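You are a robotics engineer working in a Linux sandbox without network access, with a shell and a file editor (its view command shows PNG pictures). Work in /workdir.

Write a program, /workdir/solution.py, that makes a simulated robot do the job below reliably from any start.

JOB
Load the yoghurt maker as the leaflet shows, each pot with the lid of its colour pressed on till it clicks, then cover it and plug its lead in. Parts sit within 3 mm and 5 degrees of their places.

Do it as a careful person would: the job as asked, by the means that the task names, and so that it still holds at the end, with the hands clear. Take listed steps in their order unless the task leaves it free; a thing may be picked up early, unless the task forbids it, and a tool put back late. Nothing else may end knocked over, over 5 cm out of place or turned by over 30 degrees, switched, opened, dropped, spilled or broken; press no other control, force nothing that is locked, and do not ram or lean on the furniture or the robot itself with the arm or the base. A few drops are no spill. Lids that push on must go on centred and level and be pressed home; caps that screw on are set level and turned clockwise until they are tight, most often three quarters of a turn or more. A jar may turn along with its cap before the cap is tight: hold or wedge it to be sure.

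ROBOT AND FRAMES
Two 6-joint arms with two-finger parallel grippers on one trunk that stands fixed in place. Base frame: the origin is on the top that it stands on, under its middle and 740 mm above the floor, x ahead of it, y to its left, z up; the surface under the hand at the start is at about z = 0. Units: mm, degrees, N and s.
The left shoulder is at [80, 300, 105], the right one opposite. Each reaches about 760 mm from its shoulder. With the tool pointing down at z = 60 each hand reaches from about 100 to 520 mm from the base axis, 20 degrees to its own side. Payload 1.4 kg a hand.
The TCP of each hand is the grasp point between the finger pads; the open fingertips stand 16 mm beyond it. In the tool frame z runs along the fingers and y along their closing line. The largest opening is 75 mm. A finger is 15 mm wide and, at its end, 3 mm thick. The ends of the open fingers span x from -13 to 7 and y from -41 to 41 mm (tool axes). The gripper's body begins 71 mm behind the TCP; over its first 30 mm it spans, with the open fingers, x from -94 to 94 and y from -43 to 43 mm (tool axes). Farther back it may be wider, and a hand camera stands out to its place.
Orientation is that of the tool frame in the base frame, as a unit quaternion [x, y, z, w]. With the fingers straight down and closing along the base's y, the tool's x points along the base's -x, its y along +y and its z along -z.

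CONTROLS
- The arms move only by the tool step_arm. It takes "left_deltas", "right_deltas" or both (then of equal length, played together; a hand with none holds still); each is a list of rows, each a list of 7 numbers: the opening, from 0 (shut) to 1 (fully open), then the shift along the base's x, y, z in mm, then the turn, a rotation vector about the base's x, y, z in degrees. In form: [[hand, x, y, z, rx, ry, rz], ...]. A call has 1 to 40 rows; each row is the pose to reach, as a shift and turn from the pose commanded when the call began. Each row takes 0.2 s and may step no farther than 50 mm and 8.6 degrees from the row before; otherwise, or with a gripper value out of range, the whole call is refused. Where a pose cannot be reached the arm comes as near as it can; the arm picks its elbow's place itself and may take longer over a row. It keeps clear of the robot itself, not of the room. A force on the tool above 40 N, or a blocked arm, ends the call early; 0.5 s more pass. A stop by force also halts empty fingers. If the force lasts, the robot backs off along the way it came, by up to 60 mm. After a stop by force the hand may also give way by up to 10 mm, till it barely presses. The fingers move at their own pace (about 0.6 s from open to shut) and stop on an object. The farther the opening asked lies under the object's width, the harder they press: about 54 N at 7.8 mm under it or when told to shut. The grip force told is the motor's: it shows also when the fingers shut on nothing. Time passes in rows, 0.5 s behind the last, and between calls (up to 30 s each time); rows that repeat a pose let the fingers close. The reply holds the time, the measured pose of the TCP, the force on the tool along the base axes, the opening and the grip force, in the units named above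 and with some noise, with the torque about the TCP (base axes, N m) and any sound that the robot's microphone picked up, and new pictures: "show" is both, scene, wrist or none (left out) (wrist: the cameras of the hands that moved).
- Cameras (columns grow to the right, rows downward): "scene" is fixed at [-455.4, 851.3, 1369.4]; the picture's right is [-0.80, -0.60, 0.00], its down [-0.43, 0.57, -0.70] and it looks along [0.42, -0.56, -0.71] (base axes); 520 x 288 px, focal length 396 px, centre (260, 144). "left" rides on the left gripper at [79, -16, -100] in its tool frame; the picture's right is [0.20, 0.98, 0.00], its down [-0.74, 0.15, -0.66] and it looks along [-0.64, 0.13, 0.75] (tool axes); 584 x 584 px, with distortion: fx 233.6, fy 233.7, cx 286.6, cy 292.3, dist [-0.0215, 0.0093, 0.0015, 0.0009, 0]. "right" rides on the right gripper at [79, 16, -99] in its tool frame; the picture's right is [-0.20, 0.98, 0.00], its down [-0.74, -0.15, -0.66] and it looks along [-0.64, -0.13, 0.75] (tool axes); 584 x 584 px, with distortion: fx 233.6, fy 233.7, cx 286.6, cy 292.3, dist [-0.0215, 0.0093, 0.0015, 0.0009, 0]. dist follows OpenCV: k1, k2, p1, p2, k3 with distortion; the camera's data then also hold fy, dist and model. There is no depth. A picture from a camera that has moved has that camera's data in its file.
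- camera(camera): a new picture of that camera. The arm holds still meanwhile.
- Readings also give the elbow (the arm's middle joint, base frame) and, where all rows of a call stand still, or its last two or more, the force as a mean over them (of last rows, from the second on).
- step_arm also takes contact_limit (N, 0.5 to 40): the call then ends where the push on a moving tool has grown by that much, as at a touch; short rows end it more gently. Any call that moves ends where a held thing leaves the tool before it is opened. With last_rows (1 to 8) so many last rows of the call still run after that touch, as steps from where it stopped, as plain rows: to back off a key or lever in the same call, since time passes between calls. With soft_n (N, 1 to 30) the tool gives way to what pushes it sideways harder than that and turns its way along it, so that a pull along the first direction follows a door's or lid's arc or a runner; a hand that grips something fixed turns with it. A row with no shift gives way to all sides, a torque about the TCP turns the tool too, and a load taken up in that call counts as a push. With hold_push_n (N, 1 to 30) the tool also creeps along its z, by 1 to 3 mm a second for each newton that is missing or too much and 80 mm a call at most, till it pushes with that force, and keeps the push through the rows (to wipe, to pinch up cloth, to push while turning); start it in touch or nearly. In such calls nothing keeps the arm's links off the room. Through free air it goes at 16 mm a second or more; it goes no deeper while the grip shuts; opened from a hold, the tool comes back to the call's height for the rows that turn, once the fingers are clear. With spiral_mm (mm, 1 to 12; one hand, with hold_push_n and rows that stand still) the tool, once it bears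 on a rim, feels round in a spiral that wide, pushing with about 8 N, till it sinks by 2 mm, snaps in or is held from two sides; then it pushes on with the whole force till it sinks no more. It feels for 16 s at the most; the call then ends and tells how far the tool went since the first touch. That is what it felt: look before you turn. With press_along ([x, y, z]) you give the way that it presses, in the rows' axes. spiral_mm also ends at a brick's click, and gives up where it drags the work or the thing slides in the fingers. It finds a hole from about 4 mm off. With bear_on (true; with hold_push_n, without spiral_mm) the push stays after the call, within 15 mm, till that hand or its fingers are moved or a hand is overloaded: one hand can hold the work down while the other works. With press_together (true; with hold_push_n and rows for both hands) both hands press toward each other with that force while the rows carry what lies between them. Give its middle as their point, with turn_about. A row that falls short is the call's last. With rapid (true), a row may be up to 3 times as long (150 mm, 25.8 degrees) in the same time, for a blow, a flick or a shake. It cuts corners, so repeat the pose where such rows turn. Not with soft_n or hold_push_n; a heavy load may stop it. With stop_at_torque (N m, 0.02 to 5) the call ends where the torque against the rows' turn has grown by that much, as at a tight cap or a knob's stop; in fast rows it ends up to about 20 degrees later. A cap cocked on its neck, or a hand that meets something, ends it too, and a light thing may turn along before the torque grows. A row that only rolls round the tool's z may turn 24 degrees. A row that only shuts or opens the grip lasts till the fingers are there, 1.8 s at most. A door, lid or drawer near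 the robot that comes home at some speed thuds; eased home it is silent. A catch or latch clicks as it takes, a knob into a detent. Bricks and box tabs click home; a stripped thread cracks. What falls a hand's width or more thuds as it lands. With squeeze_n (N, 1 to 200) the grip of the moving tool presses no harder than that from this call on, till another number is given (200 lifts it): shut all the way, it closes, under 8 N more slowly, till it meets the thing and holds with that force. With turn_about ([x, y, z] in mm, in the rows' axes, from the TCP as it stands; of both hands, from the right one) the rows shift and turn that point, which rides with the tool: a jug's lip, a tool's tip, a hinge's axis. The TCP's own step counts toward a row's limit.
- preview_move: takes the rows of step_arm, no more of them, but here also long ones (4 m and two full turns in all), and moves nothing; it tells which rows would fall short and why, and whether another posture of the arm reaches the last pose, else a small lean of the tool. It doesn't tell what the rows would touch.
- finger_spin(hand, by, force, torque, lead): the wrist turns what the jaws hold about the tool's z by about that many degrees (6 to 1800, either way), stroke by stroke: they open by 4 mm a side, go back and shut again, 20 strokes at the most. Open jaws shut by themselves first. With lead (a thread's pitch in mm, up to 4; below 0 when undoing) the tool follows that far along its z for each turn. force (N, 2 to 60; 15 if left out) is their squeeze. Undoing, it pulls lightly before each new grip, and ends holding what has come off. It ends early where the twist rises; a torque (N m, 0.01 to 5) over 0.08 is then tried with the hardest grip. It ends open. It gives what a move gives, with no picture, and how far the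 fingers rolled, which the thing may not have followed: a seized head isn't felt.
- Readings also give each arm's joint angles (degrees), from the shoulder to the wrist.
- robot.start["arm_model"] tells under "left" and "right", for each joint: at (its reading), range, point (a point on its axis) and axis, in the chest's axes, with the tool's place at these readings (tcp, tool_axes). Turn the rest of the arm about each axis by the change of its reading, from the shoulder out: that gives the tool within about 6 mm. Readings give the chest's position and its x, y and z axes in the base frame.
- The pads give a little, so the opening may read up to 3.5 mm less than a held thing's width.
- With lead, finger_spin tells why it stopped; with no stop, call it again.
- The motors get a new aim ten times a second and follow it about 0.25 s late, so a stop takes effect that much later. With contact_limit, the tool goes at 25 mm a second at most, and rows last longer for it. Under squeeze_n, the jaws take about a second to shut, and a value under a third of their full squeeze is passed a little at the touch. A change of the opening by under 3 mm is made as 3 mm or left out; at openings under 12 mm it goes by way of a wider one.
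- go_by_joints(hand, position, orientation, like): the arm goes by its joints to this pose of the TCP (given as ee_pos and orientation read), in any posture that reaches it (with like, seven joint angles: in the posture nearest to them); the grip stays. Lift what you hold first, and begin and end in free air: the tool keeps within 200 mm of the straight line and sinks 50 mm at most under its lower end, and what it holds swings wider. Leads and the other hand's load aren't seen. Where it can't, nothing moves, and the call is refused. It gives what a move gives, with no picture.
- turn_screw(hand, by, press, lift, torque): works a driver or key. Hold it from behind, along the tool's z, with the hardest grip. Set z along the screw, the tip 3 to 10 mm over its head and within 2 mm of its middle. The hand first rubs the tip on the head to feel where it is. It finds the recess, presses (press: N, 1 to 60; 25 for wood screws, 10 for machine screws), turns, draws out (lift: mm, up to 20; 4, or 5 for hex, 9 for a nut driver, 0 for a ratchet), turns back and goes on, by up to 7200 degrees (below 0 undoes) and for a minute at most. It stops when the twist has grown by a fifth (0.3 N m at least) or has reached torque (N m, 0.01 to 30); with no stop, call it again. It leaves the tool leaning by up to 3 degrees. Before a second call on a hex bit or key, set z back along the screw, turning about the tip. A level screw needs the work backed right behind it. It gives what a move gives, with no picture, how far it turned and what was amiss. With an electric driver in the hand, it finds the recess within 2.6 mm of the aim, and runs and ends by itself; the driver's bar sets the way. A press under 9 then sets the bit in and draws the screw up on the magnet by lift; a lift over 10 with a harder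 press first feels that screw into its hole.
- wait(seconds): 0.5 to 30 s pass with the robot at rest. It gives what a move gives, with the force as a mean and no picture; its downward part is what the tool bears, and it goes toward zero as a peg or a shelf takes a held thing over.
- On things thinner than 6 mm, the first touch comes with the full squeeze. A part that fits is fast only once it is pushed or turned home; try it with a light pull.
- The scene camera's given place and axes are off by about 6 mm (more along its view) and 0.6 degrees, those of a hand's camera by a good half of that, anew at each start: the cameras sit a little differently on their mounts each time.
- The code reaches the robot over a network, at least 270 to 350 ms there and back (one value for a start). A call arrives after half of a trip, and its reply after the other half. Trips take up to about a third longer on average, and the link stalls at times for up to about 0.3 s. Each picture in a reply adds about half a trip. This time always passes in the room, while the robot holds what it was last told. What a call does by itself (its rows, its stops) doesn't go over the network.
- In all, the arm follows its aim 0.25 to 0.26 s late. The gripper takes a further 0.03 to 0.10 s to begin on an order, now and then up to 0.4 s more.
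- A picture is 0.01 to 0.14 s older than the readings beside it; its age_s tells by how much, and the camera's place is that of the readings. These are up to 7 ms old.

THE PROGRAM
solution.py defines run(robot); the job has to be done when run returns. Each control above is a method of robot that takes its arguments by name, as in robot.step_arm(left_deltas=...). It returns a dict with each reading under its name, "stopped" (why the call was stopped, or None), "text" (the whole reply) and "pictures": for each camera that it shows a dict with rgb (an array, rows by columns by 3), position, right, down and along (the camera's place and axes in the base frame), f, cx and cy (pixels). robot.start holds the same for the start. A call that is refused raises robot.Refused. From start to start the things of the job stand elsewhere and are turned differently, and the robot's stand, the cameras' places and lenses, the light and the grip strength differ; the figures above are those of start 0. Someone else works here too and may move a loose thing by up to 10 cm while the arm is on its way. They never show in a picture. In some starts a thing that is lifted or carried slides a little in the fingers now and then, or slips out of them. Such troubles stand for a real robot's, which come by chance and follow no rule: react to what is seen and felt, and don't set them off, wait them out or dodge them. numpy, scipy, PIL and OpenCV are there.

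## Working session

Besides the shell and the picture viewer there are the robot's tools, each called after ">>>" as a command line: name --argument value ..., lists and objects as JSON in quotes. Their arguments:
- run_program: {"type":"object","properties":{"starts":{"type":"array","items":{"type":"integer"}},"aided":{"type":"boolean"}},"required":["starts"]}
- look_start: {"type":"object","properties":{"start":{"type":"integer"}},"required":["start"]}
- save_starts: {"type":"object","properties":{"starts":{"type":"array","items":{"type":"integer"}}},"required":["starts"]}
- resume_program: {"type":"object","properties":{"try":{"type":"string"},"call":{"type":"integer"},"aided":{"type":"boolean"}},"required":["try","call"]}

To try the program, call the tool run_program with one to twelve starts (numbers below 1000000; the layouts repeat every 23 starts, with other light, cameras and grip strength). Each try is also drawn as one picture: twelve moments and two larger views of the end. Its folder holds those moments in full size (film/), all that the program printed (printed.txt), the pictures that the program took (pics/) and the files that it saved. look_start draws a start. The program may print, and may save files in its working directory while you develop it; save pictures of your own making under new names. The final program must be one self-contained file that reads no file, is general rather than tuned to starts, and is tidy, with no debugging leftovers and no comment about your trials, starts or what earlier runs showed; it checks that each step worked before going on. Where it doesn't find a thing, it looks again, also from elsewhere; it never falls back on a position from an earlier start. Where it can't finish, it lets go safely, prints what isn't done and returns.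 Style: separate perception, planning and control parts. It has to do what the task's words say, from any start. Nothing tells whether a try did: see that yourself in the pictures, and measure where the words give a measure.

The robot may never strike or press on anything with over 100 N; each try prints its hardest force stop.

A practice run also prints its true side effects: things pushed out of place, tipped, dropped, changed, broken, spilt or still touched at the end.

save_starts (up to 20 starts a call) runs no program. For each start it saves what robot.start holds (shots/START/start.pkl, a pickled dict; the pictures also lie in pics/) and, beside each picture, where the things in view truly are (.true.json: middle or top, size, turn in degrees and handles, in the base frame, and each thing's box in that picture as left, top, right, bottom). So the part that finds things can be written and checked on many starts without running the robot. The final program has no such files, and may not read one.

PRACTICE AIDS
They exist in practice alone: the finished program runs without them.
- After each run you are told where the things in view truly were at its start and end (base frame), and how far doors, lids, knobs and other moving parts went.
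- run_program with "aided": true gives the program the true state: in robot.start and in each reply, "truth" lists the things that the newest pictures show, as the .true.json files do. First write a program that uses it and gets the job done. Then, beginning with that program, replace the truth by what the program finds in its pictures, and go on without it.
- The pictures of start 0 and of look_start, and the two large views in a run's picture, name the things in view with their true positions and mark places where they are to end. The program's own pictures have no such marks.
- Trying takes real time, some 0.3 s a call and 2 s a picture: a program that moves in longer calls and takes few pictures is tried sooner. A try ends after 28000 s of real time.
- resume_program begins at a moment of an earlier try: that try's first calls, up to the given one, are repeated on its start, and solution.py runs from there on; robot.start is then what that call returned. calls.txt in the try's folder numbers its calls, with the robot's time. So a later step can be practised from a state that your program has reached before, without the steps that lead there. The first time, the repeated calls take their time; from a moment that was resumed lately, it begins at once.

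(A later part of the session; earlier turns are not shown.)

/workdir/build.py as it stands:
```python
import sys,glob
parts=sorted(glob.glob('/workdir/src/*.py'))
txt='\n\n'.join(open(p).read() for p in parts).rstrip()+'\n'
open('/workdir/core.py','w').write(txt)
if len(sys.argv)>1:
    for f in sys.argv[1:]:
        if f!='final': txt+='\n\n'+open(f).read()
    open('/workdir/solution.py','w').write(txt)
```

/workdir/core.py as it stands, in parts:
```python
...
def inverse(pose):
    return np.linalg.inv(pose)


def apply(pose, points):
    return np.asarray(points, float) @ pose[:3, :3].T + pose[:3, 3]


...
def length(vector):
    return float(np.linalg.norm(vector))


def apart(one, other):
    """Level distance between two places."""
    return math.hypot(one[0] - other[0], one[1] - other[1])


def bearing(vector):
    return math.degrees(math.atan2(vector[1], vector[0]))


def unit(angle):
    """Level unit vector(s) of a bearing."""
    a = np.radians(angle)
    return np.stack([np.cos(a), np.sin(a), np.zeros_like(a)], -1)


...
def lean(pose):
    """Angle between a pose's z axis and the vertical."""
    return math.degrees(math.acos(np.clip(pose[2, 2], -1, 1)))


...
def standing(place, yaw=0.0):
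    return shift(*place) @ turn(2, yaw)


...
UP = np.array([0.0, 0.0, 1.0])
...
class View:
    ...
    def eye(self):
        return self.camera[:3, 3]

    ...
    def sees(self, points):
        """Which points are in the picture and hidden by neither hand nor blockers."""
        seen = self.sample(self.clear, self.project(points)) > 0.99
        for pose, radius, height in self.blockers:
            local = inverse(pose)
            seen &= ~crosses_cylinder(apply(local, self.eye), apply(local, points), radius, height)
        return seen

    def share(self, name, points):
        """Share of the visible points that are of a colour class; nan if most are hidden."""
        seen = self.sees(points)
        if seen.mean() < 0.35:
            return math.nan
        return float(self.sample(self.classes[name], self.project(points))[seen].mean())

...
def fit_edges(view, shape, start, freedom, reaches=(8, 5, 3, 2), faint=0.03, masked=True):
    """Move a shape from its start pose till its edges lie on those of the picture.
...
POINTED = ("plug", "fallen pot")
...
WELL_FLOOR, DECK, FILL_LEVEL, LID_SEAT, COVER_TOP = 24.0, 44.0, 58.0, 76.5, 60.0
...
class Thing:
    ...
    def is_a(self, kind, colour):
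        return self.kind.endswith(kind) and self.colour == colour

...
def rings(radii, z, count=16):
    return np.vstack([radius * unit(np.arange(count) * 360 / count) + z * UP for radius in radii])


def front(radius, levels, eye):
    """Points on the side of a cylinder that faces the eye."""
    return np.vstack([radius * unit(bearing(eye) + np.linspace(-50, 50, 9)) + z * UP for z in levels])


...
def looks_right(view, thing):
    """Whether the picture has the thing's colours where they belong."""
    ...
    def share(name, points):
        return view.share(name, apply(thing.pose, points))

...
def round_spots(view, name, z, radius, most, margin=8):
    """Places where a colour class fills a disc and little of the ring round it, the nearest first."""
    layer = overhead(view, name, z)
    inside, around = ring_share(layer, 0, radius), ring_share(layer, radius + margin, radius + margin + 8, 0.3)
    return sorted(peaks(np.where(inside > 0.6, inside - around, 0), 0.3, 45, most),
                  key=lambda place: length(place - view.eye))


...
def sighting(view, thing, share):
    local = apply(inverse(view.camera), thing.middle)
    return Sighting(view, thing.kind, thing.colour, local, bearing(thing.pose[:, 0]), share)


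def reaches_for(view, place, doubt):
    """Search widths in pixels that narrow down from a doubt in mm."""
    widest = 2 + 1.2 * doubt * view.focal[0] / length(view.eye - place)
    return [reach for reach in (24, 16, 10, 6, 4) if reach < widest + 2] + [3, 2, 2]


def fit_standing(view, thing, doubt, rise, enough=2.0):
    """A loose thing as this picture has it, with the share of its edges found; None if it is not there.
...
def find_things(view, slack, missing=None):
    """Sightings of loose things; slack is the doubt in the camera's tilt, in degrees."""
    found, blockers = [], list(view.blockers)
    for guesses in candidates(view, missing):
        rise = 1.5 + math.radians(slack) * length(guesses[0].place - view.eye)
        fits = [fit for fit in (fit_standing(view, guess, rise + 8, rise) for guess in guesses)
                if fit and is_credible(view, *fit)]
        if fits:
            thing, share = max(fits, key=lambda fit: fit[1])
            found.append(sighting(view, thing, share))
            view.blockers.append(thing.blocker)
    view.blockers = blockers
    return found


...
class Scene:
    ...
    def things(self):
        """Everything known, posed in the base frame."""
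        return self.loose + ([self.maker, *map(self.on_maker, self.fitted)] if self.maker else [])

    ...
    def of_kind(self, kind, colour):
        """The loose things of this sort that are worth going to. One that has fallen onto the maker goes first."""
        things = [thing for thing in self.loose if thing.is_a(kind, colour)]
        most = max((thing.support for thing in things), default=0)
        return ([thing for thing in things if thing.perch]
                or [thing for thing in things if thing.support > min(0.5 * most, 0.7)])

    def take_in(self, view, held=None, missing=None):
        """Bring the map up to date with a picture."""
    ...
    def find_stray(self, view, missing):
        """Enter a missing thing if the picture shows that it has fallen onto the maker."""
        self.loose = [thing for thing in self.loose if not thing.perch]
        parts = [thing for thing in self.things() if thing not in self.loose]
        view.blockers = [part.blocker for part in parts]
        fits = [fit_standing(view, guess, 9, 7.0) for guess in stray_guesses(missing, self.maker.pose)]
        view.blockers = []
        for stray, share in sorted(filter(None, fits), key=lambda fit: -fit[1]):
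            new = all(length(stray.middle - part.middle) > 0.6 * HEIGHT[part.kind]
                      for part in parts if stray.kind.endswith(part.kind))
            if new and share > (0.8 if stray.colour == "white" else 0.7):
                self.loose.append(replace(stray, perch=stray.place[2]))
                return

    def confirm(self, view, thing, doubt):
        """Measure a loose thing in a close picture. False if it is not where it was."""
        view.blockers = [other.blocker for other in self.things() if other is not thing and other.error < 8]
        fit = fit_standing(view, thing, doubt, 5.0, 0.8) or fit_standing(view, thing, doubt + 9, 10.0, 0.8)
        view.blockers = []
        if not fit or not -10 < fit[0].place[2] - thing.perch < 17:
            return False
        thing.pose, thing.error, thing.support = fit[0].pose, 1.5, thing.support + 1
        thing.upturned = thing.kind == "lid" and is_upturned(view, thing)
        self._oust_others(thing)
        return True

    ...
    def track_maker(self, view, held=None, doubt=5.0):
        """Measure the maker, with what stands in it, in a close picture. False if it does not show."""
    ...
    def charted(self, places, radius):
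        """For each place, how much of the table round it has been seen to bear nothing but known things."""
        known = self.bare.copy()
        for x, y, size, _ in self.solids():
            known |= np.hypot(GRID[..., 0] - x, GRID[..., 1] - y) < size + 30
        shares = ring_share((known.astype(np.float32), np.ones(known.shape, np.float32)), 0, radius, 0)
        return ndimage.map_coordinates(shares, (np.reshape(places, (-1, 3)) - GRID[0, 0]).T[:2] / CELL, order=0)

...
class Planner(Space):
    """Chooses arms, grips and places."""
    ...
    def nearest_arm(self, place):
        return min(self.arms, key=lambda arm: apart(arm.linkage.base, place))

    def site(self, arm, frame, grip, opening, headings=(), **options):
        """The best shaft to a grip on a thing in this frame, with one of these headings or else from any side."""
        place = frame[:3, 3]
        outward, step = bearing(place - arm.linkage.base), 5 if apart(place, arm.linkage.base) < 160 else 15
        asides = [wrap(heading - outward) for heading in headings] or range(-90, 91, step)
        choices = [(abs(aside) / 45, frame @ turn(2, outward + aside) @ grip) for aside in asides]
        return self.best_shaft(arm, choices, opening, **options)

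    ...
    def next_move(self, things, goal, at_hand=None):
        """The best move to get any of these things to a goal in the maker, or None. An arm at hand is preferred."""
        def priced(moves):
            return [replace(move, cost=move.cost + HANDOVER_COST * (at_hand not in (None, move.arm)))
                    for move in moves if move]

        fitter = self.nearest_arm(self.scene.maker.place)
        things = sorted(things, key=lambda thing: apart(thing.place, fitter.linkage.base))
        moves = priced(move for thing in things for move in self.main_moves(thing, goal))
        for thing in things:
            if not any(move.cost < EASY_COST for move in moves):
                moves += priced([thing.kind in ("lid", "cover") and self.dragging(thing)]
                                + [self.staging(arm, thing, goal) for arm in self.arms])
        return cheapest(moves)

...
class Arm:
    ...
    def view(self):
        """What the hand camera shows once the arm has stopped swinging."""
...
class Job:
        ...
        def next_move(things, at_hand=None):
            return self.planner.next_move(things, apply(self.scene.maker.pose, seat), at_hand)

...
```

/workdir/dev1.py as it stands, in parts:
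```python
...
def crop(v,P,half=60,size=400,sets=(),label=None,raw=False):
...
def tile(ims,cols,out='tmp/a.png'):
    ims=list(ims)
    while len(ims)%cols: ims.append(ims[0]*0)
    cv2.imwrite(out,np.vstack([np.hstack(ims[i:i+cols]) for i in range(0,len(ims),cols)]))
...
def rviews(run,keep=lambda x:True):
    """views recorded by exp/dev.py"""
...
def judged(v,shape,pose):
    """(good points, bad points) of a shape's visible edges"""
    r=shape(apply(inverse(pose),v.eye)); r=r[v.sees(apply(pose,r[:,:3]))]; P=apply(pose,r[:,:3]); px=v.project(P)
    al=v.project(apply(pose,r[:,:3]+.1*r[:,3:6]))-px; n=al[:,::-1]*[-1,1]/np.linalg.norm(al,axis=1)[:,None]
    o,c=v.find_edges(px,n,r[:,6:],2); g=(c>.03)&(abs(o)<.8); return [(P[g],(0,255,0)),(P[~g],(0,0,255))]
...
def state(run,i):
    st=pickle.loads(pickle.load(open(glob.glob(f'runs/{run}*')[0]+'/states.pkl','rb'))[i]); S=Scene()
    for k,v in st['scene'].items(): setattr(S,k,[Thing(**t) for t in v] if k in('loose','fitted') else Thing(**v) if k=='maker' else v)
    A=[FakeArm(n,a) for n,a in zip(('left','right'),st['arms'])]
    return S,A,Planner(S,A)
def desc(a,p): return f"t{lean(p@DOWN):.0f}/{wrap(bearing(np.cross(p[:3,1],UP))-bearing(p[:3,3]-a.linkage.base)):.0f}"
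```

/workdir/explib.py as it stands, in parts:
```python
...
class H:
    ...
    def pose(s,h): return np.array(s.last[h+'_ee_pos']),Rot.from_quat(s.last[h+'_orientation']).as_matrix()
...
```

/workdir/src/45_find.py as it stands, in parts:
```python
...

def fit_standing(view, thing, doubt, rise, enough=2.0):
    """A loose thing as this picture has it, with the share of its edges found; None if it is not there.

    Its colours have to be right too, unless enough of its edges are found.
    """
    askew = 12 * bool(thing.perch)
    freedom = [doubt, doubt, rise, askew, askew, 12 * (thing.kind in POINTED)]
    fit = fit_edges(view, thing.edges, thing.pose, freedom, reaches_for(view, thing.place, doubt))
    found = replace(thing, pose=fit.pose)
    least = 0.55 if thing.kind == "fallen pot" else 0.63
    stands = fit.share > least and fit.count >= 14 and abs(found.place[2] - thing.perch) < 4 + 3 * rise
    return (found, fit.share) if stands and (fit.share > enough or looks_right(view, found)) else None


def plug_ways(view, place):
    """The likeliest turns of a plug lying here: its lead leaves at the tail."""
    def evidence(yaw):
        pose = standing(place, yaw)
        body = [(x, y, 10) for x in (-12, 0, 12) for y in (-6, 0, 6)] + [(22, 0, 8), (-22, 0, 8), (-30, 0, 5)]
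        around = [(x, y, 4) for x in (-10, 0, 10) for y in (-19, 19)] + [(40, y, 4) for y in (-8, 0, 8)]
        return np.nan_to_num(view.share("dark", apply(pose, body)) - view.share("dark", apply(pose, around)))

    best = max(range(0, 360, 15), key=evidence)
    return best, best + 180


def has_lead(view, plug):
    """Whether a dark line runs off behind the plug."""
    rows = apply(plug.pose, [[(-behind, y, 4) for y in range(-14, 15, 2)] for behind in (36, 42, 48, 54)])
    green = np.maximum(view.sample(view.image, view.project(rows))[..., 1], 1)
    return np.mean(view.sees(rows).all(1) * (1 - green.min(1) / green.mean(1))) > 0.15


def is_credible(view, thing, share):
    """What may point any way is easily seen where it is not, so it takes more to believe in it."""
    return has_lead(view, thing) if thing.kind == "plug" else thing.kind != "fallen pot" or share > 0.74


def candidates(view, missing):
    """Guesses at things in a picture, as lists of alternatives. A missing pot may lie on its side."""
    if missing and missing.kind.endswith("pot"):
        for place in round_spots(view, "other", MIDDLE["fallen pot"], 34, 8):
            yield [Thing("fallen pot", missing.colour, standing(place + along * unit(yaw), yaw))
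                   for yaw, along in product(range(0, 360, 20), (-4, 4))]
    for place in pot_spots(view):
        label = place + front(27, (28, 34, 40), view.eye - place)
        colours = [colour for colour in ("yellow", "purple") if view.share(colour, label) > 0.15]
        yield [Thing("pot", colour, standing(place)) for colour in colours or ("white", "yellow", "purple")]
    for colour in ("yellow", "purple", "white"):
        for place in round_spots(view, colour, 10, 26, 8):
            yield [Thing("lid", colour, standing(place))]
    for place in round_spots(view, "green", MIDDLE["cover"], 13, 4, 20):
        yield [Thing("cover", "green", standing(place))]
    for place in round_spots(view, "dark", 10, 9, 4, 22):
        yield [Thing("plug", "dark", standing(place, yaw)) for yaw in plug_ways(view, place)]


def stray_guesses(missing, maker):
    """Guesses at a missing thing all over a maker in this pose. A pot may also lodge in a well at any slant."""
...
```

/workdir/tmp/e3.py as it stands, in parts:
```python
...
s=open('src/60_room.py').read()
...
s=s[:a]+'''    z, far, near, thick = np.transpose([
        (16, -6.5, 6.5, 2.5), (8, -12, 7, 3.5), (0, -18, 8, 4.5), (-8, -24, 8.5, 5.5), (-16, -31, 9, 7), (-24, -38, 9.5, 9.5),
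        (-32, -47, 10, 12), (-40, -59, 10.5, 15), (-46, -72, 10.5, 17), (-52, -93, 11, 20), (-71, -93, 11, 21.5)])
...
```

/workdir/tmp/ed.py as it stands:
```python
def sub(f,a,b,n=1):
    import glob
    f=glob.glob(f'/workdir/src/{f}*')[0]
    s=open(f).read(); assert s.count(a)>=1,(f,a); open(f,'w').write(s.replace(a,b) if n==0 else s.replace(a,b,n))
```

```bash
cd /workdir && W=210 ./trc 077_start155 384 426 | grep -v "drift\|lookout\|plan 0\| maker True" | head -40; cat > tmp/i6.py <<'E'
from dev1 import *
ims=[]
for run,n,P in [('077_start154',358,(731,-280,8)),('077_start154',329,(620,-520,8)),('077_start154',349,(325,-95,8)),('077_start155',381,(733,-235,8)),('077_start155',346,(667,-237,8)),('077_start155',337,(289,-88,8))]:
    v=rviews(run,lambda x:x['n']==n)[n]; t=Thing('lid','white',standing(np.multiply(P,[1,1,0]))); ims.append(crop(v,P,70,400,judged(v,t.edges,t.pose),label=n))
tile(ims,3)
E
./py tmp/i6.py
```

```text
384 799s ! stopped in row 17 (right hand): the force on the tool passed its limit at 55 N (the readings are from after the stop); the commanded pose is now the measured one
384 799s TROUBLE lid_pot the right arm was stopped
386 802s plan 1 drag right white lid [ 733.6 -235.7    0. ] t52/-90 [ 653.9 -243.3    0. ] 14.5
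389 815s ! right hand : row 2 (row 2: the arm is stretched; short by 1.0 mm and 4.0 degrees)
390 816s ! right hand : row 1 (row 1: the arm is stretched; short by 23.0 mm and 5.0 degrees)
393 820s  confirm white lid False [ 733.6 -235.7    0. ] 0.13/6 ([314., -27.,   0.]), 0)
398 840s STRAY white lid [('white lid', [ 42., -29.,  97.]), 11)] truth []
398 840s plan 1 fit right white lid [ 375.9 -263.2   88.7] t4/-15 [ 348.4 -304.6   76.6] 5.15
400 847s  confirm white lid False [ 375.9 -263.2   88.7] 0.47/22 ([289., -88.,   8.]), 160)
404 856s STRAY white lid [] truth []
412 880s  confirm plug True [ 273.  -121.    -4.5] 0.78/35 None
421 912s plan 1 drag right white lid [ 778.9 -243.6    0. ] t63/-90 [ 699.1 -249.9    0. ] 15.95
423 926s ! stopped in row 39 (right hand): the force on the tool passed its limit at 57 N (the readings are from after the stop); the commanded pose is now the measured one
423 926s TROUBLE lid_pot the right arm was stopped
```

View /workdir/tmp/a.png

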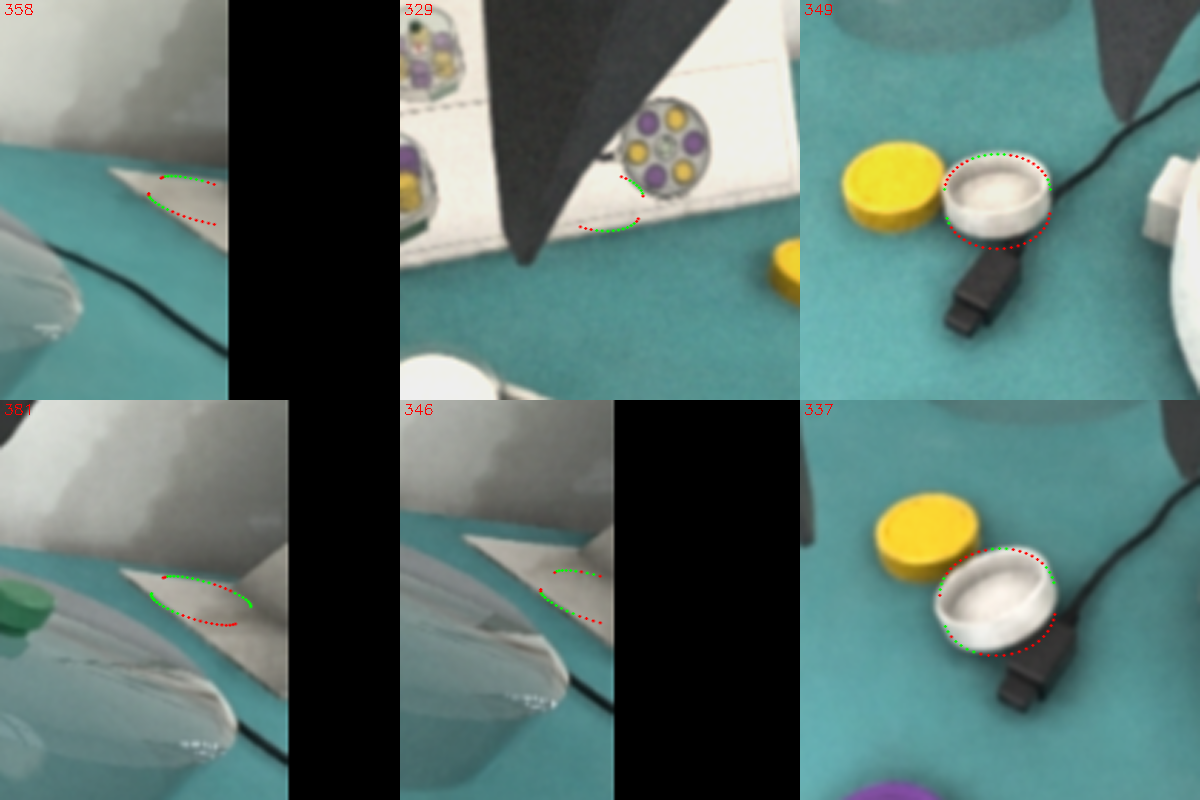

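```bash
cd /workdir && for s in 152 153 156 157; do echo == $s; grep -h "DROPPED\|STRAY\|TROUBLE\|plan 1 flip" runs/077_start$s/trace.txt | cut -c1-170 | awk '!s[$3$4$5$6$7$8]++' | head -14; done; W=190 ./trc 077_start157 531 570 | grep -v "drift\|lookout\|plan 0\| maker True\|bear" | head -24; cat > tmp/i7.py <<'E'
from dev1 import *
ims=[]
for run,n0,P in [('077_start152',350,(405,299,28)),('077_start153',310,(259,-301,76)),('077_start156',699,(361,-173,89)),('077_start157',532,None)]:
    V=rviews(run,lambda x:n0<=x['n']<n0+14); vs=list(V.values())
    for v in (vs[1],vs[-1]): ims.append(crop(v,P or v.scene.maker.place+(0,0,50),150 if P is None or P[2]>80 else 90,380,label=f'{run[-3:]} {v.n}'))
tile(ims,4)
E
./py tmp/i7.py
```

```text
== 152
348 634s DROPPED white lid at [ 62.3  32.  136.5] seat [ 0.   0.  76.5] 19 24
349 636s TROUBLE lid_pot RIG drop
354 645s STRAY white lid [] truth [(array([102.,  68.,  28.]), 97)]
382 735s TROUBLE lid_pot no white lid is to be found within reach
387 748s STRAY white lid [] truth [(array([101.,  68.,  28.]), 97)]
== 153
308 578s DROPPED white lid at [  0.5  31.8 137.2] seat [ 0.   0.  76.5] 23 25
309 579s TROUBLE lid_pot RIG drop
313 585s STRAY white lid [('white lid', array([ 39., -41.,  91.]), 12)] truth [(array([-0., 97., 76.]), 66)]
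321 605s STRAY white lid [] truth [(array([ 2., 97., 76.]), 66)]
342 671s TROUBLE lid_pot no white lid is to be found within reach
== 156
338 641s DROPPED purple lid at [ 63.4  76.7 136.9] seat [36.  62.4 76.5] 20 24
339 643s TROUBLE lid_pot RIG drop
345 653s STRAY purple lid [] truth []
398 753s DROPPED purple lid at [  1.4 -46.9 140.2] seat [-72.    0.   76.5] 7 22
405 766s STRAY purple lid [('purple lid', array([  -0., -102.,   80.]), 11)] truth [(array([ -2., -73.,  97.]), 0)]
448 852s plan 1 flip left purple lid [209.2 -29.7  -0.5] t45/-0 [209.2 -29.7  -0.5] 1.83
575 1118s DROPPED yellow lid at [-56.6  63.5 139.3] seat [-36.   62.4  76.5] 22 25
582 1131s STRAY yellow lid [] truth []
635 1233s DROPPED yellow lid at [ 23.1 -49.3 136.3] seat [-36.  -62.4  76.5] 20 24
642 1246s STRAY yellow lid [('yellow lid', array([ 57., -51.,  89.]), 5)] truth [(array([ 54., -40., 101.]), 0)]
697 1348s DROPPED cover at [ 72.1  28.7 227.9] seat [ 0.  0. 44.] 16 21
698 1350s TROUBLE put_cover_on RIG drop
704 1360s STRAY cover [] truth [(array([79., -7., 90.]), 30)]
708 1369s STRAY cover [] truth [(array([79., -8., 90.]), 30)]
== 157
312 591s DROPPED white lid at [ 54.7   6.4 137.4] seat [ 0.   0.  76.5] 17 21
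313 593s TROUBLE lid_pot RIG drop
317 599s STRAY white lid [('white lid', array([ 38., -41.,  90.]), 12)] truth []
319 604s STRAY white lid [] truth []
372 703s DROPPED purple lid at [ 78.2  75.7 138.4] seat [36.  62.4 76.5] 17 21
379 715s STRAY purple lid [] truth []
429 827s DROPPED purple lid at [-53.3  77.8 138.3] seat [-72.    0.   76.5] 27 31
438 848s plan 1 flip right purple lid [ 216.4 -120.7    0.7] t45/-46 [ 216.4 -120.7    0.7] 2.83
530 1020s DROPPED purple lid at [ -5.9 119.9 139.6] seat [ 36.  -62.4  76.5] 22 32
636 1466s TROUBLE lid_pot the lid could not be fetched
683 1723s TROUBLE lid_pot the fingers met something on their way to the lid
531 1022s TROUBLE lid_pot RIG drop
537 1032s STRAY purple lid [] truth []
537 1032s plan 1
539 1044s plan 1
541 1055s  confirm purple lid True [ 173.3 -311.5    1.2] 1.00/28 ([ 172., -311.,    0.]), 180)
541 1055s plan 1 drag right purple lid [ 173.3 -311.5    1.2] t5/-30 [ 197.2 -313.9    1.2] 13.06
544 1068s  confirm purple lid True [ 173.  -313.2    0.4] 0.91/42 ([ 172., -311.,    0.]), 180)
544 1068s plan 1 drag right purple lid [ 173.  -313.2    0.4] t5/-30 [ 194.4 -324.     0.4] 13.21
547 1077s  confirm purple lid True [ 173.8 -313.5    1. ] 0.97/39 ([ 172., -311.,    0.]), 180)
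554 1086s ! right hand : row 1 (row 1: the arm would meet the robot's body; short by 3.0 mm and 0.0 degrees)
554 1086s  sink -6.05 off [-0.2  0.6] F [ 0.  -0.2  1.1]
563 1102s  confirm purple lid True [ 184.3 -315.5    0.8] 1.00/31 ([ 180., -314.,    0.]), 180)
563 1102s plan 1 drag right purple lid [ 184.3 -315.5    0.8] t5/-35 [ 199.3 -323.1    0.8] 10.67
565 1119s  confirm purple lid True [ 184.1 -317.9    0.5] 0.93/43 ([ 180., -314.,    0.]), 180)
565 1119s plan 1 drag right purple lid [ 184.1 -317.9    0.5] t5/-35 [ 201.  -327.     0.5] 10.67
568 1131s  confirm purple lid True [ 184.5 -317.2    1.2] 0.95/38 ([ 180., -314.,    0.]), 180)
```

View /workdir/tmp/a.png

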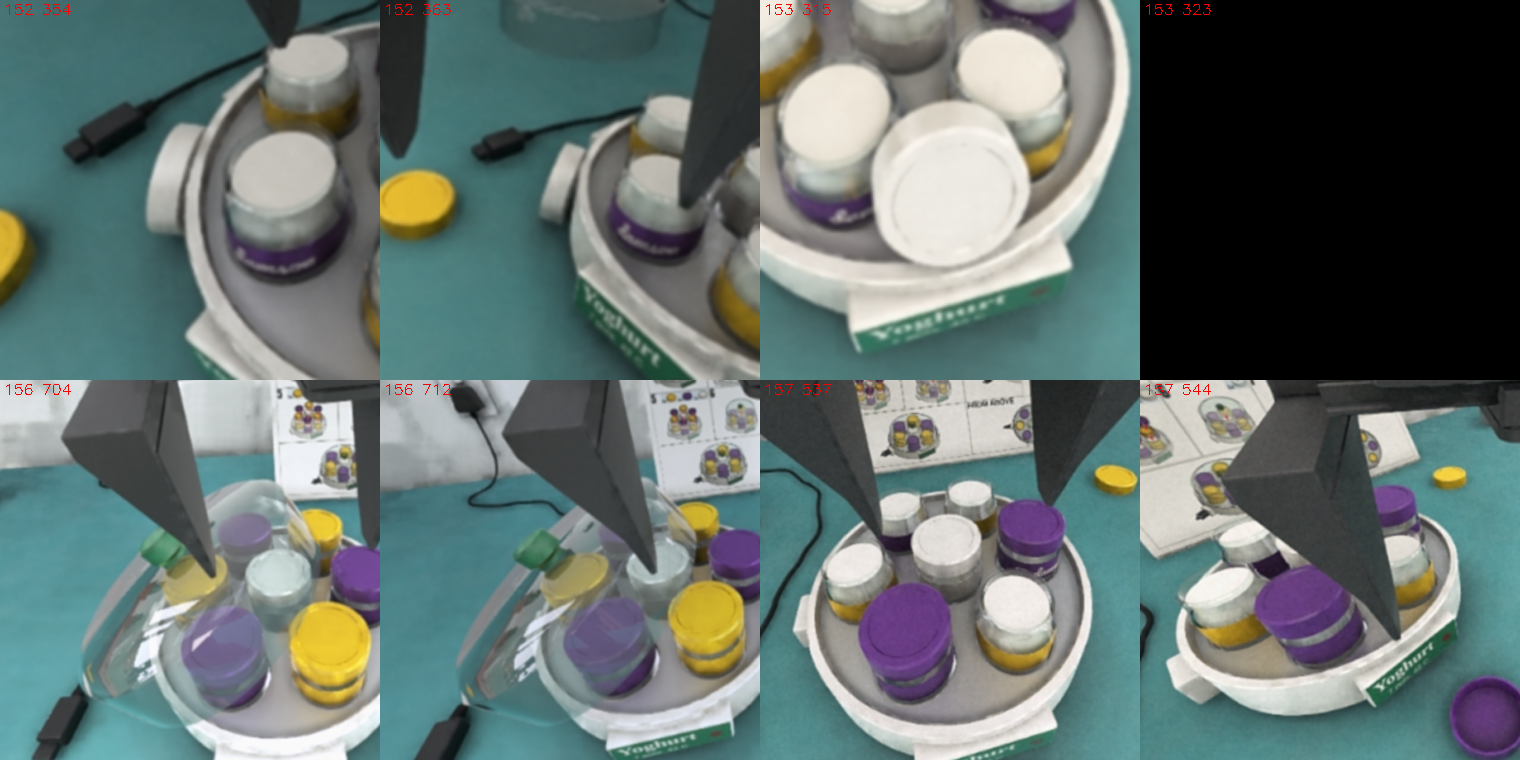

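```bash
cd /workdir && sed -n '/^class View/,/def find_edges/p' src/30_view.py | grep -A14 "def sees\|def share"; cat > tmp/i8.py <<'E'
from dev1 import *
import core
rows=[]
for d in sorted(glob.glob('runs/077*'))+sorted(glob.glob('runs/075*'))[:6]:
    run=d[5:]; V=rviews(run,lambda x:x['by'] in('survey','travel') and not x['load'])
    for n,v in V.items():
        S=v.scene
        if not S.maker: continue
        v.blockers=[t.blocker for t in S.things() if t not in S.loose]
        for place in round_spots(v,'white',10,26,8):
            g=Thing('lid','white',standing(place)); rise=1.5+math.radians(.7)*length(place-v.eye); f=fit_standing(v,g,rise+8,rise)
            if not f or apart(place,S.maker.place)<130: continue
            t,sh=f; s=sighting(v,t,sh); ring=apply(t.pose,rings((38,),4,24)); tr=[x for x in v.truth if x['name']=='white pot lid']
            pots=[x for x in v.truth if 'yoghurt pot' in x['name'] and apart(x['centre'],s.place)<90]
            ok='T' if tr and apart(tr[0]['centre'],s.place)<55 else 'pot' if pots else 'F'
            rows.append((ok,round(v.share('table',ring),2),round(v.sees(ring).mean(),2),round(sh,2),round(s.error,1),run[-3:],n,s.place[:2].round()))
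pickle.dump(rows,open('tmp/i8.pkl','wb'))
for k in ('T','F','pot'):
    r=sorted([x for x in rows if x[0]==k],key=lambda x:np.nan_to_num(x[1]),reverse=k!='T'); print(k,len(r))
    for x in r[:14 if k!='pot' else 4]: print('  ',*x)
E
time ./py tmp/i8.py
```

```text
    def sees(self, points):
        """Which points are in the picture and hidden by neither hand nor blockers."""
        seen = self.sample(self.clear, self.project(points)) > 0.99
        for pose, radius, height in self.blockers:
            local = inverse(pose)
            seen &= ~crosses_cylinder(apply(local, self.eye), apply(local, points), radius, height)
        return seen

    def share(self, name, points):
        """Share of the visible points that are of a colour class; nan if most are hidden."""
        seen = self.sees(points)
        if seen.mean() < 0.35:
            return math.nan
        return float(self.sample(self.classes[name], self.project(points))[seen].mean())

    def find_edges(self, pixels, normals, tones, reach):
T 0
F 0
pot 0
real	0m3.436s
user	0m2.791s
sys	0m0.284s
```

```bash
cd /workdir && python3 - <<'E'
import pickle,collections
V,log=pickle.load(open('runs/077_start155/views.pkl','rb')); print(collections.Counter(x['by'] for x in V))
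E
sed -i "s/x\['by'\] in('survey','travel')/x['by'] in('look_at','inspect','f','quietly','survey')/" tmp/i8.py; time ./py tmp/i8.py
```

```text
Counter({'f': 41, 'look_at': 37, 'inspect': 16, 'descend': 16, 'bring': 14, 'line_up': 14, 'fitted': 7})
T 21
   T 0.57 1.0 0.89 19.6 152 141 [630. 470.]
   T 0.68 1.0 0.98 12.2 152 102 [632. 472.]
   T 0.73 1.0 0.98 7.5 152 26 [635. 471.]
   T 0.76 0.71 1.0 6.8 156 103 [289.  49.]
   T 0.76 0.71 1.0 6.9 133 101 [287.  50.]
   T 0.77 1.0 1.0 7.5 134 89 [330.  57.]
   T 0.82 0.71 1.0 3.7 157 317 [ 259. -163.]
   T 0.82 0.71 1.0 3.7 157 319 [ 259. -162.]
   T 0.89 1.0 0.98 3.1 157 321 [ 260. -162.]
   T 1.0 1.0 0.98 3.3 153 26 [ 165. -154.]
   T 1.0 1.0 1.0 3.1 153 294 [ 167. -154.]
   T 1.0 1.0 1.0 3.0 154 301 [321.  58.]
   T 1.0 1.0 1.0 3.0 155 303 [350.  65.]
   T 1.0 1.0 0.98 3.1 156 291 [287.  52.]
F 11
   F 0.41 0.5 0.74 10.1 152 406 [554. -49.]
   F 0.31 0.54 0.65 8.7 154 329 [ 620. -521.]
   F 0.31 0.5 0.71 11.1 156 642 [ 628. -515.]
   F 0.29 0.54 0.64 8.7 154 337 [ 622. -518.]
   F 0.26 0.5 0.77 11.2 156 704 [ 629. -517.]
   F 0.15 0.83 0.72 25.4 152 439 [268. 729.]
   F 0.13 0.54 0.73 19.6 155 346 [ 668. -237.]
   F 0.08 1.0 0.64 23.4 155 421 [ 779. -244.]
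   F 0.07 1.0 0.64 22.5 155 381 [ 734. -236.]
   F 0.05 0.58 0.63 21.9 154 358 [ 731. -280.]
   F 0.0 0.62 0.71 10.8 131 317 [710.  77.]
pot 12
   pot 0.75 1.0 0.74 2.9 135 256 [ 161. -431.]
   pot 0.67 0.96 0.78 3.0 155 35 [ 202. -254.]
   pot 0.61 0.79 0.67 3.0 155 37 [ 212. -268.]
   pot 0.55 1.0 0.7 3.0 135 68 [ 364. -621.]
real	0m35.503s
user	0m33.290s
sys	0m1.673s
```

```bash
cd /workdir && cat > tmp/i9.py <<'E'
from dev1 import *
rows=[]
for d in sorted(glob.glob('runs/06[89]*'))+sorted(glob.glob('runs/07[457]*')):
    run=d[5:]; ST=pickle.load(open(d+'/states.pkl','rb')); V,log=pickle.load(open(d+'/views.pkl','rb'))
    TR=[t for x in V for t in x['truth']]
    for i in (2,9):
        if i not in ST: continue
        S,A,P=state(run,i)
        for t in S.loose:
            if t not in S.of_kind(t.kind,t.colour) or (i==2)!=(t.kind=='pot'): continue
            a=P.nearest_arm(t.place); u=unit(bearing(t.place-a.linkage.base)); far=apart(t.place,a.linkage.base)
            if far<330: continue
            c=S.charted([t.place-k*u for k in (70,140)],60)
            ok=any(apart(x['centre'],t.place)<45 and x['name'].split()[-1]==t.kind for x in TR)
            rows.append((ok,c.min().round(2),c.round(2),t.name,t.place[:2].round(),round(t.support,1),run))
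for k in (True,False):
    r=sorted([x for x in rows if x[0]==k],key=lambda x:x[1],reverse=not k); print(k,len(r))
    for x in r[:12]: print('  ',*x[1:])
S,A,P=state('077_start155',9)
for p in [(731,-280),(620,-521),(668,-237),(779,-244),(733,-236)]:
    p=np.array([*p,0.]); S.loose.append(Thing('lid','white',standing(p))); u=unit(bearing(p-A[1].linkage.base)); print(p,S.charted([p-k*u for k in (70,140)],60)); S.loose.pop()
E
./py tmp/i9.py
```

```text
True 370
   0.78 [0.88 0.78] purple pot [ 580. -647.] 0.8 074_start126
   0.81 [0.81 0.94] purple pot [ 539. -559.] 0.7 069_start112
   0.81 [0.81 0.93] purple pot [ 539. -561.] 0.9 075_start135
   0.83 [0.83 0.89] purple pot [ 371. -689.] 0.6 069_start118
   0.83 [0.83 0.9 ] purple pot [ 516. -537.] 0.6 069_start118
   0.84 [0.84 0.97] purple pot [ 551. -534.] 0.8 068_start102
   0.84 [0.84 0.98] purple pot [ 552. -534.] 0.9 074_start125
   0.85 [0.85 0.98] purple pot [ 484. -581.] 0.6 068_start100
   0.85 [0.97 0.85] white pot [ 530. -659.] 0.8 068_start100
   0.85 [0.97 0.85] white pot [ 530. -659.] 0.6 074_start123
   0.86 [0.86 0.95] yellow pot [ 461. -676.] 0.8 069_start111
   0.86 [0.86 0.98] purple pot [ 483. -581.] 0.6 074_start123
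False 9
   1.0 [1. 1.] plug [462. 284.] 3.7 068_start101
   1.0 [1. 1.] plug [479. 358.] 2.9 068_start105
   1.0 [1. 1.] plug [473. 359.] 5.7 068_start106
   1.0 [1. 1.] plug [463. 285.] 3.7 074_start124
   1.0 [1. 1.] plug [482. 357.] 4.5 074_start128
   1.0 [1. 1.] plug [473. 361.] 3.7 074_start129
   1.0 [1. 1.] plug [464. 282.] 3.3 075_start137
   1.0 [1. 1.] plug [456. 355.] 3.3 075_start145
   1.0 [1. 1.] plug [473. 359.] 3.7 077_start152
[ 731. -280.    0.] [0.28 0.24]
[ 620. -521.    0.] [0.95 0.96]
[ 668. -237.    0.] [0.45 0.81]
[ 779. -244.    0.] [0.29 0.  ]
[ 733. -236.    0.] [0.31 0.18]
```

```bash
cd /workdir && cat > tmp/i10.py <<'E'
from dev1 import *
for run,ns in [('077_start154',(319,321,323,347,349,351)),('077_start155',(321,323,325,335,337,339))]:
    V=rviews(run,lambda x:x['n']>=ns[0] and x['n']<=ns[-1])
    for n,v in V.items():
        tr=[x for x in v.truth if x['name']=='white pot lid']
        if not tr: continue
        c=np.array(tr[0]['centre']); 
        if not v.sees(c[None])[0]: continue
        S=v.scene; v.blockers=[t.blocker for t in S.things() if t not in S.loose]
        sp=[p for p in round_spots(v,'white',10,26,8) if apart(p,c)<40]
        print(run[-3:],n,c,tr[0]['tilt'],'spots',sp)
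        for p in sp or [c*[1,1,0]]:
            g=Thing('lid','white',standing(p)); rise=1.5+math.radians(.7)*length(p-v.eye)
            for a in (0,12):
                f=fit_edges(v,g.edges,g.pose,[rise+8,rise+8,rise,a,a,0],reaches_for(v,p,rise+8)); t=replace(g,pose=f.pose)
                print('    ',a,round(f.share,2),f.count,f.pose[:3,3].round(),round(lean(f.pose)),looks_right(v,t),round(v.share('table',apply(t.pose,front(39,(0,),apply(inverse(t.pose),v.eye)))),2),round(v.share('pale',apply(t.pose,rings((6,13,19,24),15))),2))
E
./py tmp/i10.py
```

```text
154 321 [325. -95.  12.] 170 spots [array([330., -95.,   0.])]
     0 0.38 18 [330. -90.  -2.] 0 True 0.78 1.0
     12 1.0 47 [324. -96.   6.] 9 True 0.78 1.0
154 323 [325. -95.  12.] 170 spots [array([325., -90.,   0.])]
     0 0.3 14 [329. -88.  -4.] 0 True 0.67 1.0
     12 1.0 47 [324. -96.   5.] 9 True 0.74 1.0
154 325 [325. -95.  12.] 170 spots [array([325., -90.,   0.])]
     0 0.4 19 [328. -89.  -2.] 0 True 0.78 1.0
     12 1.0 47 [323. -95.   6.] 9 True 0.69 1.0
154 327 [325. -95.  12.] 170 spots [array([325., -90.,   0.])]
     0 0.3 14 [330. -88.  -4.] 0 True 0.67 1.0
     12 1.0 47 [325. -96.   5.] 9 True 0.78 1.0
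154 335 [325. -95.  12.] 170 spots [array([325., -90.,   0.])]
     0 0.28 13 [329. -87.  -4.] 0 True 0.67 1.0
     12 1.0 47 [324. -94.   6.] 9 True 0.78 1.0
154 343 [325. -95.  12.] 170 spots [array([325., -90.,   0.])]
     0 0.35 16 [329. -87.  -4.] 0 True 0.67 1.0
     12 1.0 47 [324. -95.   5.] 9 True 0.76 1.0
154 347 [325. -95.  12.] 170 spots [array([325., -90.,   0.])]
     0 0.38 18 [331. -87.  -4.] 0 True 0.72 0.99
     12 1.0 47 [324. -95.   4.] 9 True 0.67 1.0
154 349 [325. -95.  12.] 170 spots [array([330., -95.,   0.])]
     0 0.62 29 [332. -91.  -3.] 0 True 0.67 0.99
     12 0.94 44 [325. -95.   4.] 8 True 0.75 1.0
155 323 [289. -88.  16.] 160 spots [array([290., -85.,   0.])]
     0 0.22 10 [287. -85.   4.] 0 False 0.33 0.93
     12 1.0 47 [284. -93.  10.] 19 True 0.35 1.0
155 325 [289. -88.  16.] 160 spots [array([290., -85.,   0.])]
     0 0.2 9 [287. -85.   3.] 0 False 0.33 0.93
     12 1.0 47 [285. -93.   9.] 19 True 0.41 1.0
155 329 [289. -88.  16.] 160 spots [array([285., -85.,   0.])]
     0 0.23 9 [288. -79.  -6.] 0 False 0.04 0.94
     12 1.0 37 [284. -89.   5.] 18 False 0.29 1.0
155 331 [289. -88.  16.] 160 spots [array([290., -90.,   0.])]
     0 0.17 8 [287. -87.   2.] 0 False 0.33 0.93
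     12 1.0 46 [284. -95.   9.] 19 True 0.43 1.0
155 335 [289. -88.  16.] 160 spots [array([290., -85.,   0.])]
     0 0.26 12 [286. -87.   3.] 0 False 0.33 0.94
     12 1.0 47 [283. -93.   8.] 19 True 0.44 1.0
155 337 [289. -88.  16.] 160 spots [array([290., -90.,   0.])]
     0 0.35 16 [289. -86.   3.] 0 True 0.56 0.93
     12 1.0 47 [284. -93.   9.] 18 True 0.44 1.0
```

```bash
cd /workdir && PYTHONPATH=tmp python3 - <<'E'
from ed import sub
s=open('src/45_find.py').read()
a=s.index('def fit_standing'); b=s.index('def plug_ways')
s=s[:a]+'''def fit_standing(view, thing, doubt, rise, enough=2.0):
    """A loose thing as this picture has it, with the share of its edges found; None if it is not there.

    Its colours have to be right too, unless enough of its edges are found. A lid may lie askew, on the lead for one.
    """
    ways = [(12 * bool(thing.perch), 0.55 if thing.kind == "fallen pot" else 0.63)]
    for askew, least in ways + [(12, 0.9)] * (thing.kind == "lid" and not thing.perch):
        freedom = [doubt, doubt, rise, askew, askew, 12 * (thing.kind in POINTED)]
        fit = fit_edges(view, thing.edges, thing.pose, freedom, reaches_for(view, thing.place, doubt))
        found = replace(thing, pose=fit.pose)
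        stands = fit.share > least and fit.count >= 14 and abs(found.place[2] - thing.perch) < 4 + 3 * rise
        if stands and (fit.share > enough or looks_right(view, found)):
            return found, fit.share
    return None


'''+s[b:]
a=s.index('def is_credible'); b=s.index('def candidates')
s=s[:a]+'''def is_credible(view, thing, share):
    """What may point any way, or is plain white, is easily seen where it is not, so it takes more to believe in it."""
    if thing.is_a("lid", "white"):
        return share > 0.8 and view.share("table", apply(thing.pose, rings((38,), 4))) > 0.42
    return has_lead(view, thing) if thing.kind == "plug" else thing.kind != "fallen pot" or share > 0.74


'''+s[b:]
open('src/45_find.py','w').write(s)
sub('65','''        things = sorted(things, key=lambda thing: apart(thing.place, fitter.linkage.base))
''','''        things = sorted(filter(self.is_open_to, things), key=lambda thing: apart(thing.place, fitter.linkage.base))
''')
sub('65','''    def site(self, arm''','''    def is_open_to(self, thing):
        """Whether the table is charted on the way out to a thing, so that nothing unknown can stand in that way."""
        base = self.nearest_arm(thing.place).linkage.base
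        way = thing.place - np.outer((70, 140), unit(bearing(thing.place - base)))
        return apart(thing.place, base) < 400 or self.scene.charted(way, 60).min() > 0.58

    def site(self, arm''')
E
./py tmp/i8.py; cat > tmp/i11.py <<'E'
from dev1 import *
for run,ns,col in [('077_start155',(325,354,360,398),'white'),('077_start153',(313,),'white'),('077_start157',(317,),'white'),('077_start156',(405,),'purple'),('077_start156',(642,),'yellow')]:
    for n,v in rviews(run,lambda x:x['n'] in ns).items():
        S=v.scene; S.track_maker(v); S.loose=[t for t in S.loose if not t.perch]; v.blockers=[t.blocker for t in S.things() if t not in S.loose]
        R=[]
        for g in stray_guesses(Thing('lid',col,np.eye(4)),S.maker.pose):
            f=fit_edges(v,g.edges,g.pose,[9,9,7,12,12,0],reaches_for(v,g.place,9))
            if f.count>=14 and f.share>.7 and looks_right(v,replace(g,pose=f.pose)): R.append((round(f.share,2),f.count,tuple(apply(inverse(S.maker.pose),f.pose[:3,3]).round()),round(lean(f.pose))))
        print(run,n,[(a,b,np.array(c),d) for a,b,c,d in sorted(set(R))[::-1][:3]])
E
./py tmp/i11.py
```

```text
T 47
   T 0.48 1.0 0.94 5.0 154 349 [329. -92.]
   T 0.49 1.0 0.94 5.1 154 379 [329. -91.]
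   T 0.5 1.0 1.0 5.1 154 347 [328. -90.]
   T 0.52 1.0 1.0 5.1 154 377 [329. -91.]
   T 0.55 1.0 1.0 4.8 154 343 [327. -90.]
   T 0.55 1.0 1.0 4.4 155 372 [290. -86.]
   T 0.56 1.0 1.0 4.5 154 325 [327. -90.]
   T 0.56 1.0 1.0 4.8 154 327 [328. -91.]
   T 0.56 1.0 1.0 4.8 154 335 [327. -89.]
   T 0.56 1.0 1.0 4.7 154 373 [328. -91.]
   T 0.56 1.0 1.0 4.4 155 337 [290. -86.]
   T 0.57 1.0 0.89 19.6 152 141 [630. 470.]
   T 0.57 1.0 1.0 4.7 154 323 [327. -91.]
   T 0.57 1.0 1.0 4.5 155 412 [291. -84.]
F 17
   F 0.41 0.5 0.74 10.1 152 406 [554. -49.]
   F 0.31 0.54 0.65 8.7 154 329 [ 620. -521.]
   F 0.31 0.5 0.71 11.1 156 642 [ 628. -515.]
   F 0.29 0.54 0.64 8.7 154 337 [ 622. -518.]
   F 0.26 0.5 0.77 11.2 156 704 [ 629. -517.]
   F 0.15 0.83 0.72 25.4 152 439 [268. 729.]
   F 0.13 0.54 0.73 19.6 155 346 [ 668. -237.]
   F 0.08 1.0 0.64 23.4 155 421 [ 779. -244.]
   F 0.07 1.0 0.64 22.5 155 381 [ 734. -236.]
   F 0.05 0.58 0.63 21.9 154 358 [ 731. -280.]
   F 0.01 0.62 0.94 10.4 153 325 [ 629. -234.]
   F 0.0 0.5 0.96 9.4 153 315 [ 631. -232.]
   F 0.0 0.58 0.94 9.4 153 347 [ 631. -236.]
   F 0.0 0.62 1.0 10.4 153 351 [ 630. -233.]
pot 12
   pot 0.75 1.0 0.74 2.9 135 256 [ 161. -431.]
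   pot 0.67 0.96 0.78 3.0 155 35 [ 202. -254.]
   pot 0.61 0.79 0.67 3.0 155 37 [ 212. -268.]
   pot 0.55 1.0 0.7 3.0 135 68 [ 364. -621.]
077_start155 325 [(0.88, 21, array([ 37., -53.,  76.]), 1), (0.88, 15, array([ 40., -49.,  77.]), 8), (0.72, 21, array([ 41., -40.,  83.]), 13)]
077_start155 354 [(0.81, 22, array([ 40., -51.,  77.]), 5), (0.81, 21, array([ 41., -40.,  83.]), 12), (0.77, 23, array([ 39., -51.,  77.]), 4)]
077_start155 360 [(0.81, 21, array([ 39., -52.,  76.]), 3), (0.78, 18, array([ 40., -51.,  77.]), 7), (0.74, 23, array([ 40., -40.,  82.]), 11)]
077_start155 398 [(0.87, 20, array([ 42., -27.,  89.]), 11), (0.83, 15, array([ 41., -38.,  82.]), 10), (0.79, 15, array([ 42., -37.,  82.]), 9)]
077_start153 313 [(0.88, 21, array([ 39., -40.,  83.]), 12), (0.83, 20, array([ 39., -40.,  83.]), 12), (0.81, 21, array([ 37., -50.,  78.]), 3)]
077_start157 317 [(0.84, 21, array([ 39., -40.,  82.]), 12), (0.79, 22, array([ 37., -51.,  77.]), 2), (0.79, 19, array([ 39., -39.,  82.]), 12)]
077_start156 405 [(1.0, 38, array([ -1., -71.,  87.]), 2), (1.0, 32, array([ -1., -74.,  85.]), 1), (1.0, 32, array([ -1., -75.,  85.]), 1)]
077_start156 642 [(1.0, 20, array([ 55., -43.,  88.]), 2), (1.0, 18, array([ 58., -53.,  80.]), 6), (1.0, 18, array([ 57., -52.,  81.]), 5)]
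```

```bash
cd /workdir && PYTHONPATH=tmp python3 - <<'E'
from ed import sub
sub('45','with the share of its edges found; None','with the fit of its edges; None')
sub('45','            return found, fit.share\n','            return found, fit\n')
sub('45','def is_credible(view, thing, share):','def is_credible(view, thing, fit):')
sub('45','return share > 0.8 and view','return fit.share > 0.8 and view')
sub('45','"fallen pot" or share > 0.74','"fallen pot" or fit.share > 0.74')
sub('45','''        fits = [fit for fit in (fit_standing(view, guess, rise + 8, rise) for guess in guesses)
                if fit and is_credible(view, *fit)]
        if fits:
            thing, share = max(fits, key=lambda fit: fit[1])
            found.append(sighting(view, thing, share))
''','''        matches = [match for match in (fit_standing(view, guess, rise + 8, rise) for guess in guesses)
                   if match and is_credible(view, *match)]
        if matches:
            thing, fit = max(matches, key=lambda match: match[1].share)
            found.append(sighting(view, thing, fit.share))
''')
sub('55','''        fits = [fit_standing(view, guess, 9, 7.0) for guess in stray_guesses(missing, self.maker.pose)]
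        view.blockers = []
        for stray, share in sorted(filter(None, fits), key=lambda fit: -fit[1]):''','''        matches = [fit_standing(view, guess, 9, 7.0) for guess in stray_guesses(missing, self.maker.pose)]
        view.blockers = []
        for stray, fit in sorted(filter(None, matches), key=lambda match: -match[1].score):''')
sub('55','if new and share > (0.8 if','if new and fit.share > (0.9 if')
sub('55','''        fit = fit_standing(view, thing, doubt, 5.0, 0.8) or fit_standing(view, thing, doubt + 9, 10.0, 0.8)
        view.blockers = []
        if not fit or not -10 < fit[0].place[2] - thing.perch < 17:
            return False
        thing.pose, thing.error, thing.support = fit[0].pose, 1.5, thing.support + 1''','''        match = fit_standing(view, thing, doubt, 5.0, 0.8) or fit_standing(view, thing, doubt + 9, 10.0, 0.8)
        view.blockers = []
        if not match or not -10 < match[0].place[2] - thing.perch < 17:
            return False
        thing.pose, thing.error, thing.support = match[0].pose, 1.5, thing.support + 1''')
E
grep -n "fit_standing" src/*.py; python3 build.py; python3 tmp/lint.py
cat > tmp/i12.py <<'E'
from dev1 import *
# planner on lids lying on the lead
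for run,n in [('077_start154',323),('077_start154',349),('077_start155',323),('077_start155',337)]:
    v=rviews(run,lambda x:x['n']==n)[n]; S=v.scene; S0,A,_=state(run,9); S.bare=S0.bare; S.loose=[t for t in S.loose if not t.perch]
    S.take_in(v,missing=Thing('lid','white',np.eye(4))); L=S.of_kind('lid','white'); print(run,n,[(t.place,t.support) for t in L])
    for t in L:
        print('  confirm',S.confirm(v,t,8),t.place,round(lean(t.pose)),t.upturned)
        P=Planner(S,A); t0=time.process_time(); m=P.next_move([t],apply(S.maker.pose,LID_SEAT*UP))
        print('  ',m and (m.action,m.arm.name,desc(m.arm,m.pick.pose),m.goal,m.cost),round(time.process_time()-t0))
E
./py tmp/i12.py
```

```text
src/45_find.py:94:def fit_standing(view, thing, doubt, rise, enough=2.0):
src/45_find.py:170:        matches = [match for match in (fit_standing(view, guess, rise + 8, rise) for guess in guesses)
src/55_scene.py:114:        matches = [fit_standing(view, guess, 9, 7.0) for guess in stray_guesses(missing, self.maker.pose)]
src/55_scene.py:126:        match = fit_standing(view, thing, doubt, 5.0, 0.8) or fit_standing(view, thing, doubt + 9, 10.0, 0.8)
077_start154 323 [(array([327.26, -91.17,   0.  ]), np.float64(0.4588584458208908))]
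  confirm True [323.98 -95.62   4.57] 9 True
   ('stage', 'right', 't8/45', array([225., -75.,   0.]), np.float64(6.858050357717699)) 6
077_start154 349 [(array([329.04, -91.85,   0.  ]), np.float64(0.4179756260832526))]
  confirm True [330.25 -91.79  -2.05] 0 True
   ('flip', 'left', 't45/-15', array([330.25, -91.79,  -2.05]), np.float64(3.043937681196199)) 0
077_start155 323 [(array([288.23, -83.19,   0.  ]), np.float64(0.4812866047354316))]
  confirm True [284.25 -92.38   9.04] 19 True
   ('flip', 'right', 't26/45', array([284.25, -92.38,   9.04]), np.float64(3.268584002360585)) 0
077_start155 337 [(array([290.02, -85.78,   0.  ]), np.float64(0.47700189834245343))]
  confirm True [285.8  -91.47   6.22] 17 True
   ('stage', 'right', 't3/45', array([225., -60.,   0.]), np.float64(6.1014662860130535)) 6
```

```bash
cd /workdir && PYTHONPATH=tmp python3 - <<'E'
from ed import sub
sub('45','''    ways = [(12 * bool(thing.perch), 0.55 if thing.kind == "fallen pot" else 0.63)]
''','''    match, ways = None, [(12 * bool(thing.perch), 0.55 if thing.kind == "fallen pot" else 0.63)]
''')
sub('45','''            return found, fit
    return None
''','''            match = found, fit
            if fit.share > 0.8:
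                break
    return match
''')
E
cat > exp/reaim.py <<'E'
_run=Job.run
def _run2(s):
    for a in s.arms: a.aim=a.read; a.asked_opening=75
    _run(s)
Job.run=_run2
E
./py tmp/i12.py | grep confirm; EXTRA=exp/reaim.py ./mk 077_start155 9 10; sed -n '320,326p' runs/077_start155/calls.txt | cut -c1-150
```

```text
  confirm True [323.98 -95.62   4.57] 9 True
  confirm True [326.71 -94.09   2.22] 8 True
  confirm True [284.25 -92.38   9.04] 19 True
  confirm True [285.8  -91.47   6.22] 17 True
301 563s STEP 9 lid_pot ('white', 0) cpu61
320 601.1 s step_arm
321 602.6 s step_arm
322 604.6 s step_arm
323 605.8 s step_arm
324 608.5 s step_arm
325 609.6 s step_arm
326 618.5 s step_arm
```

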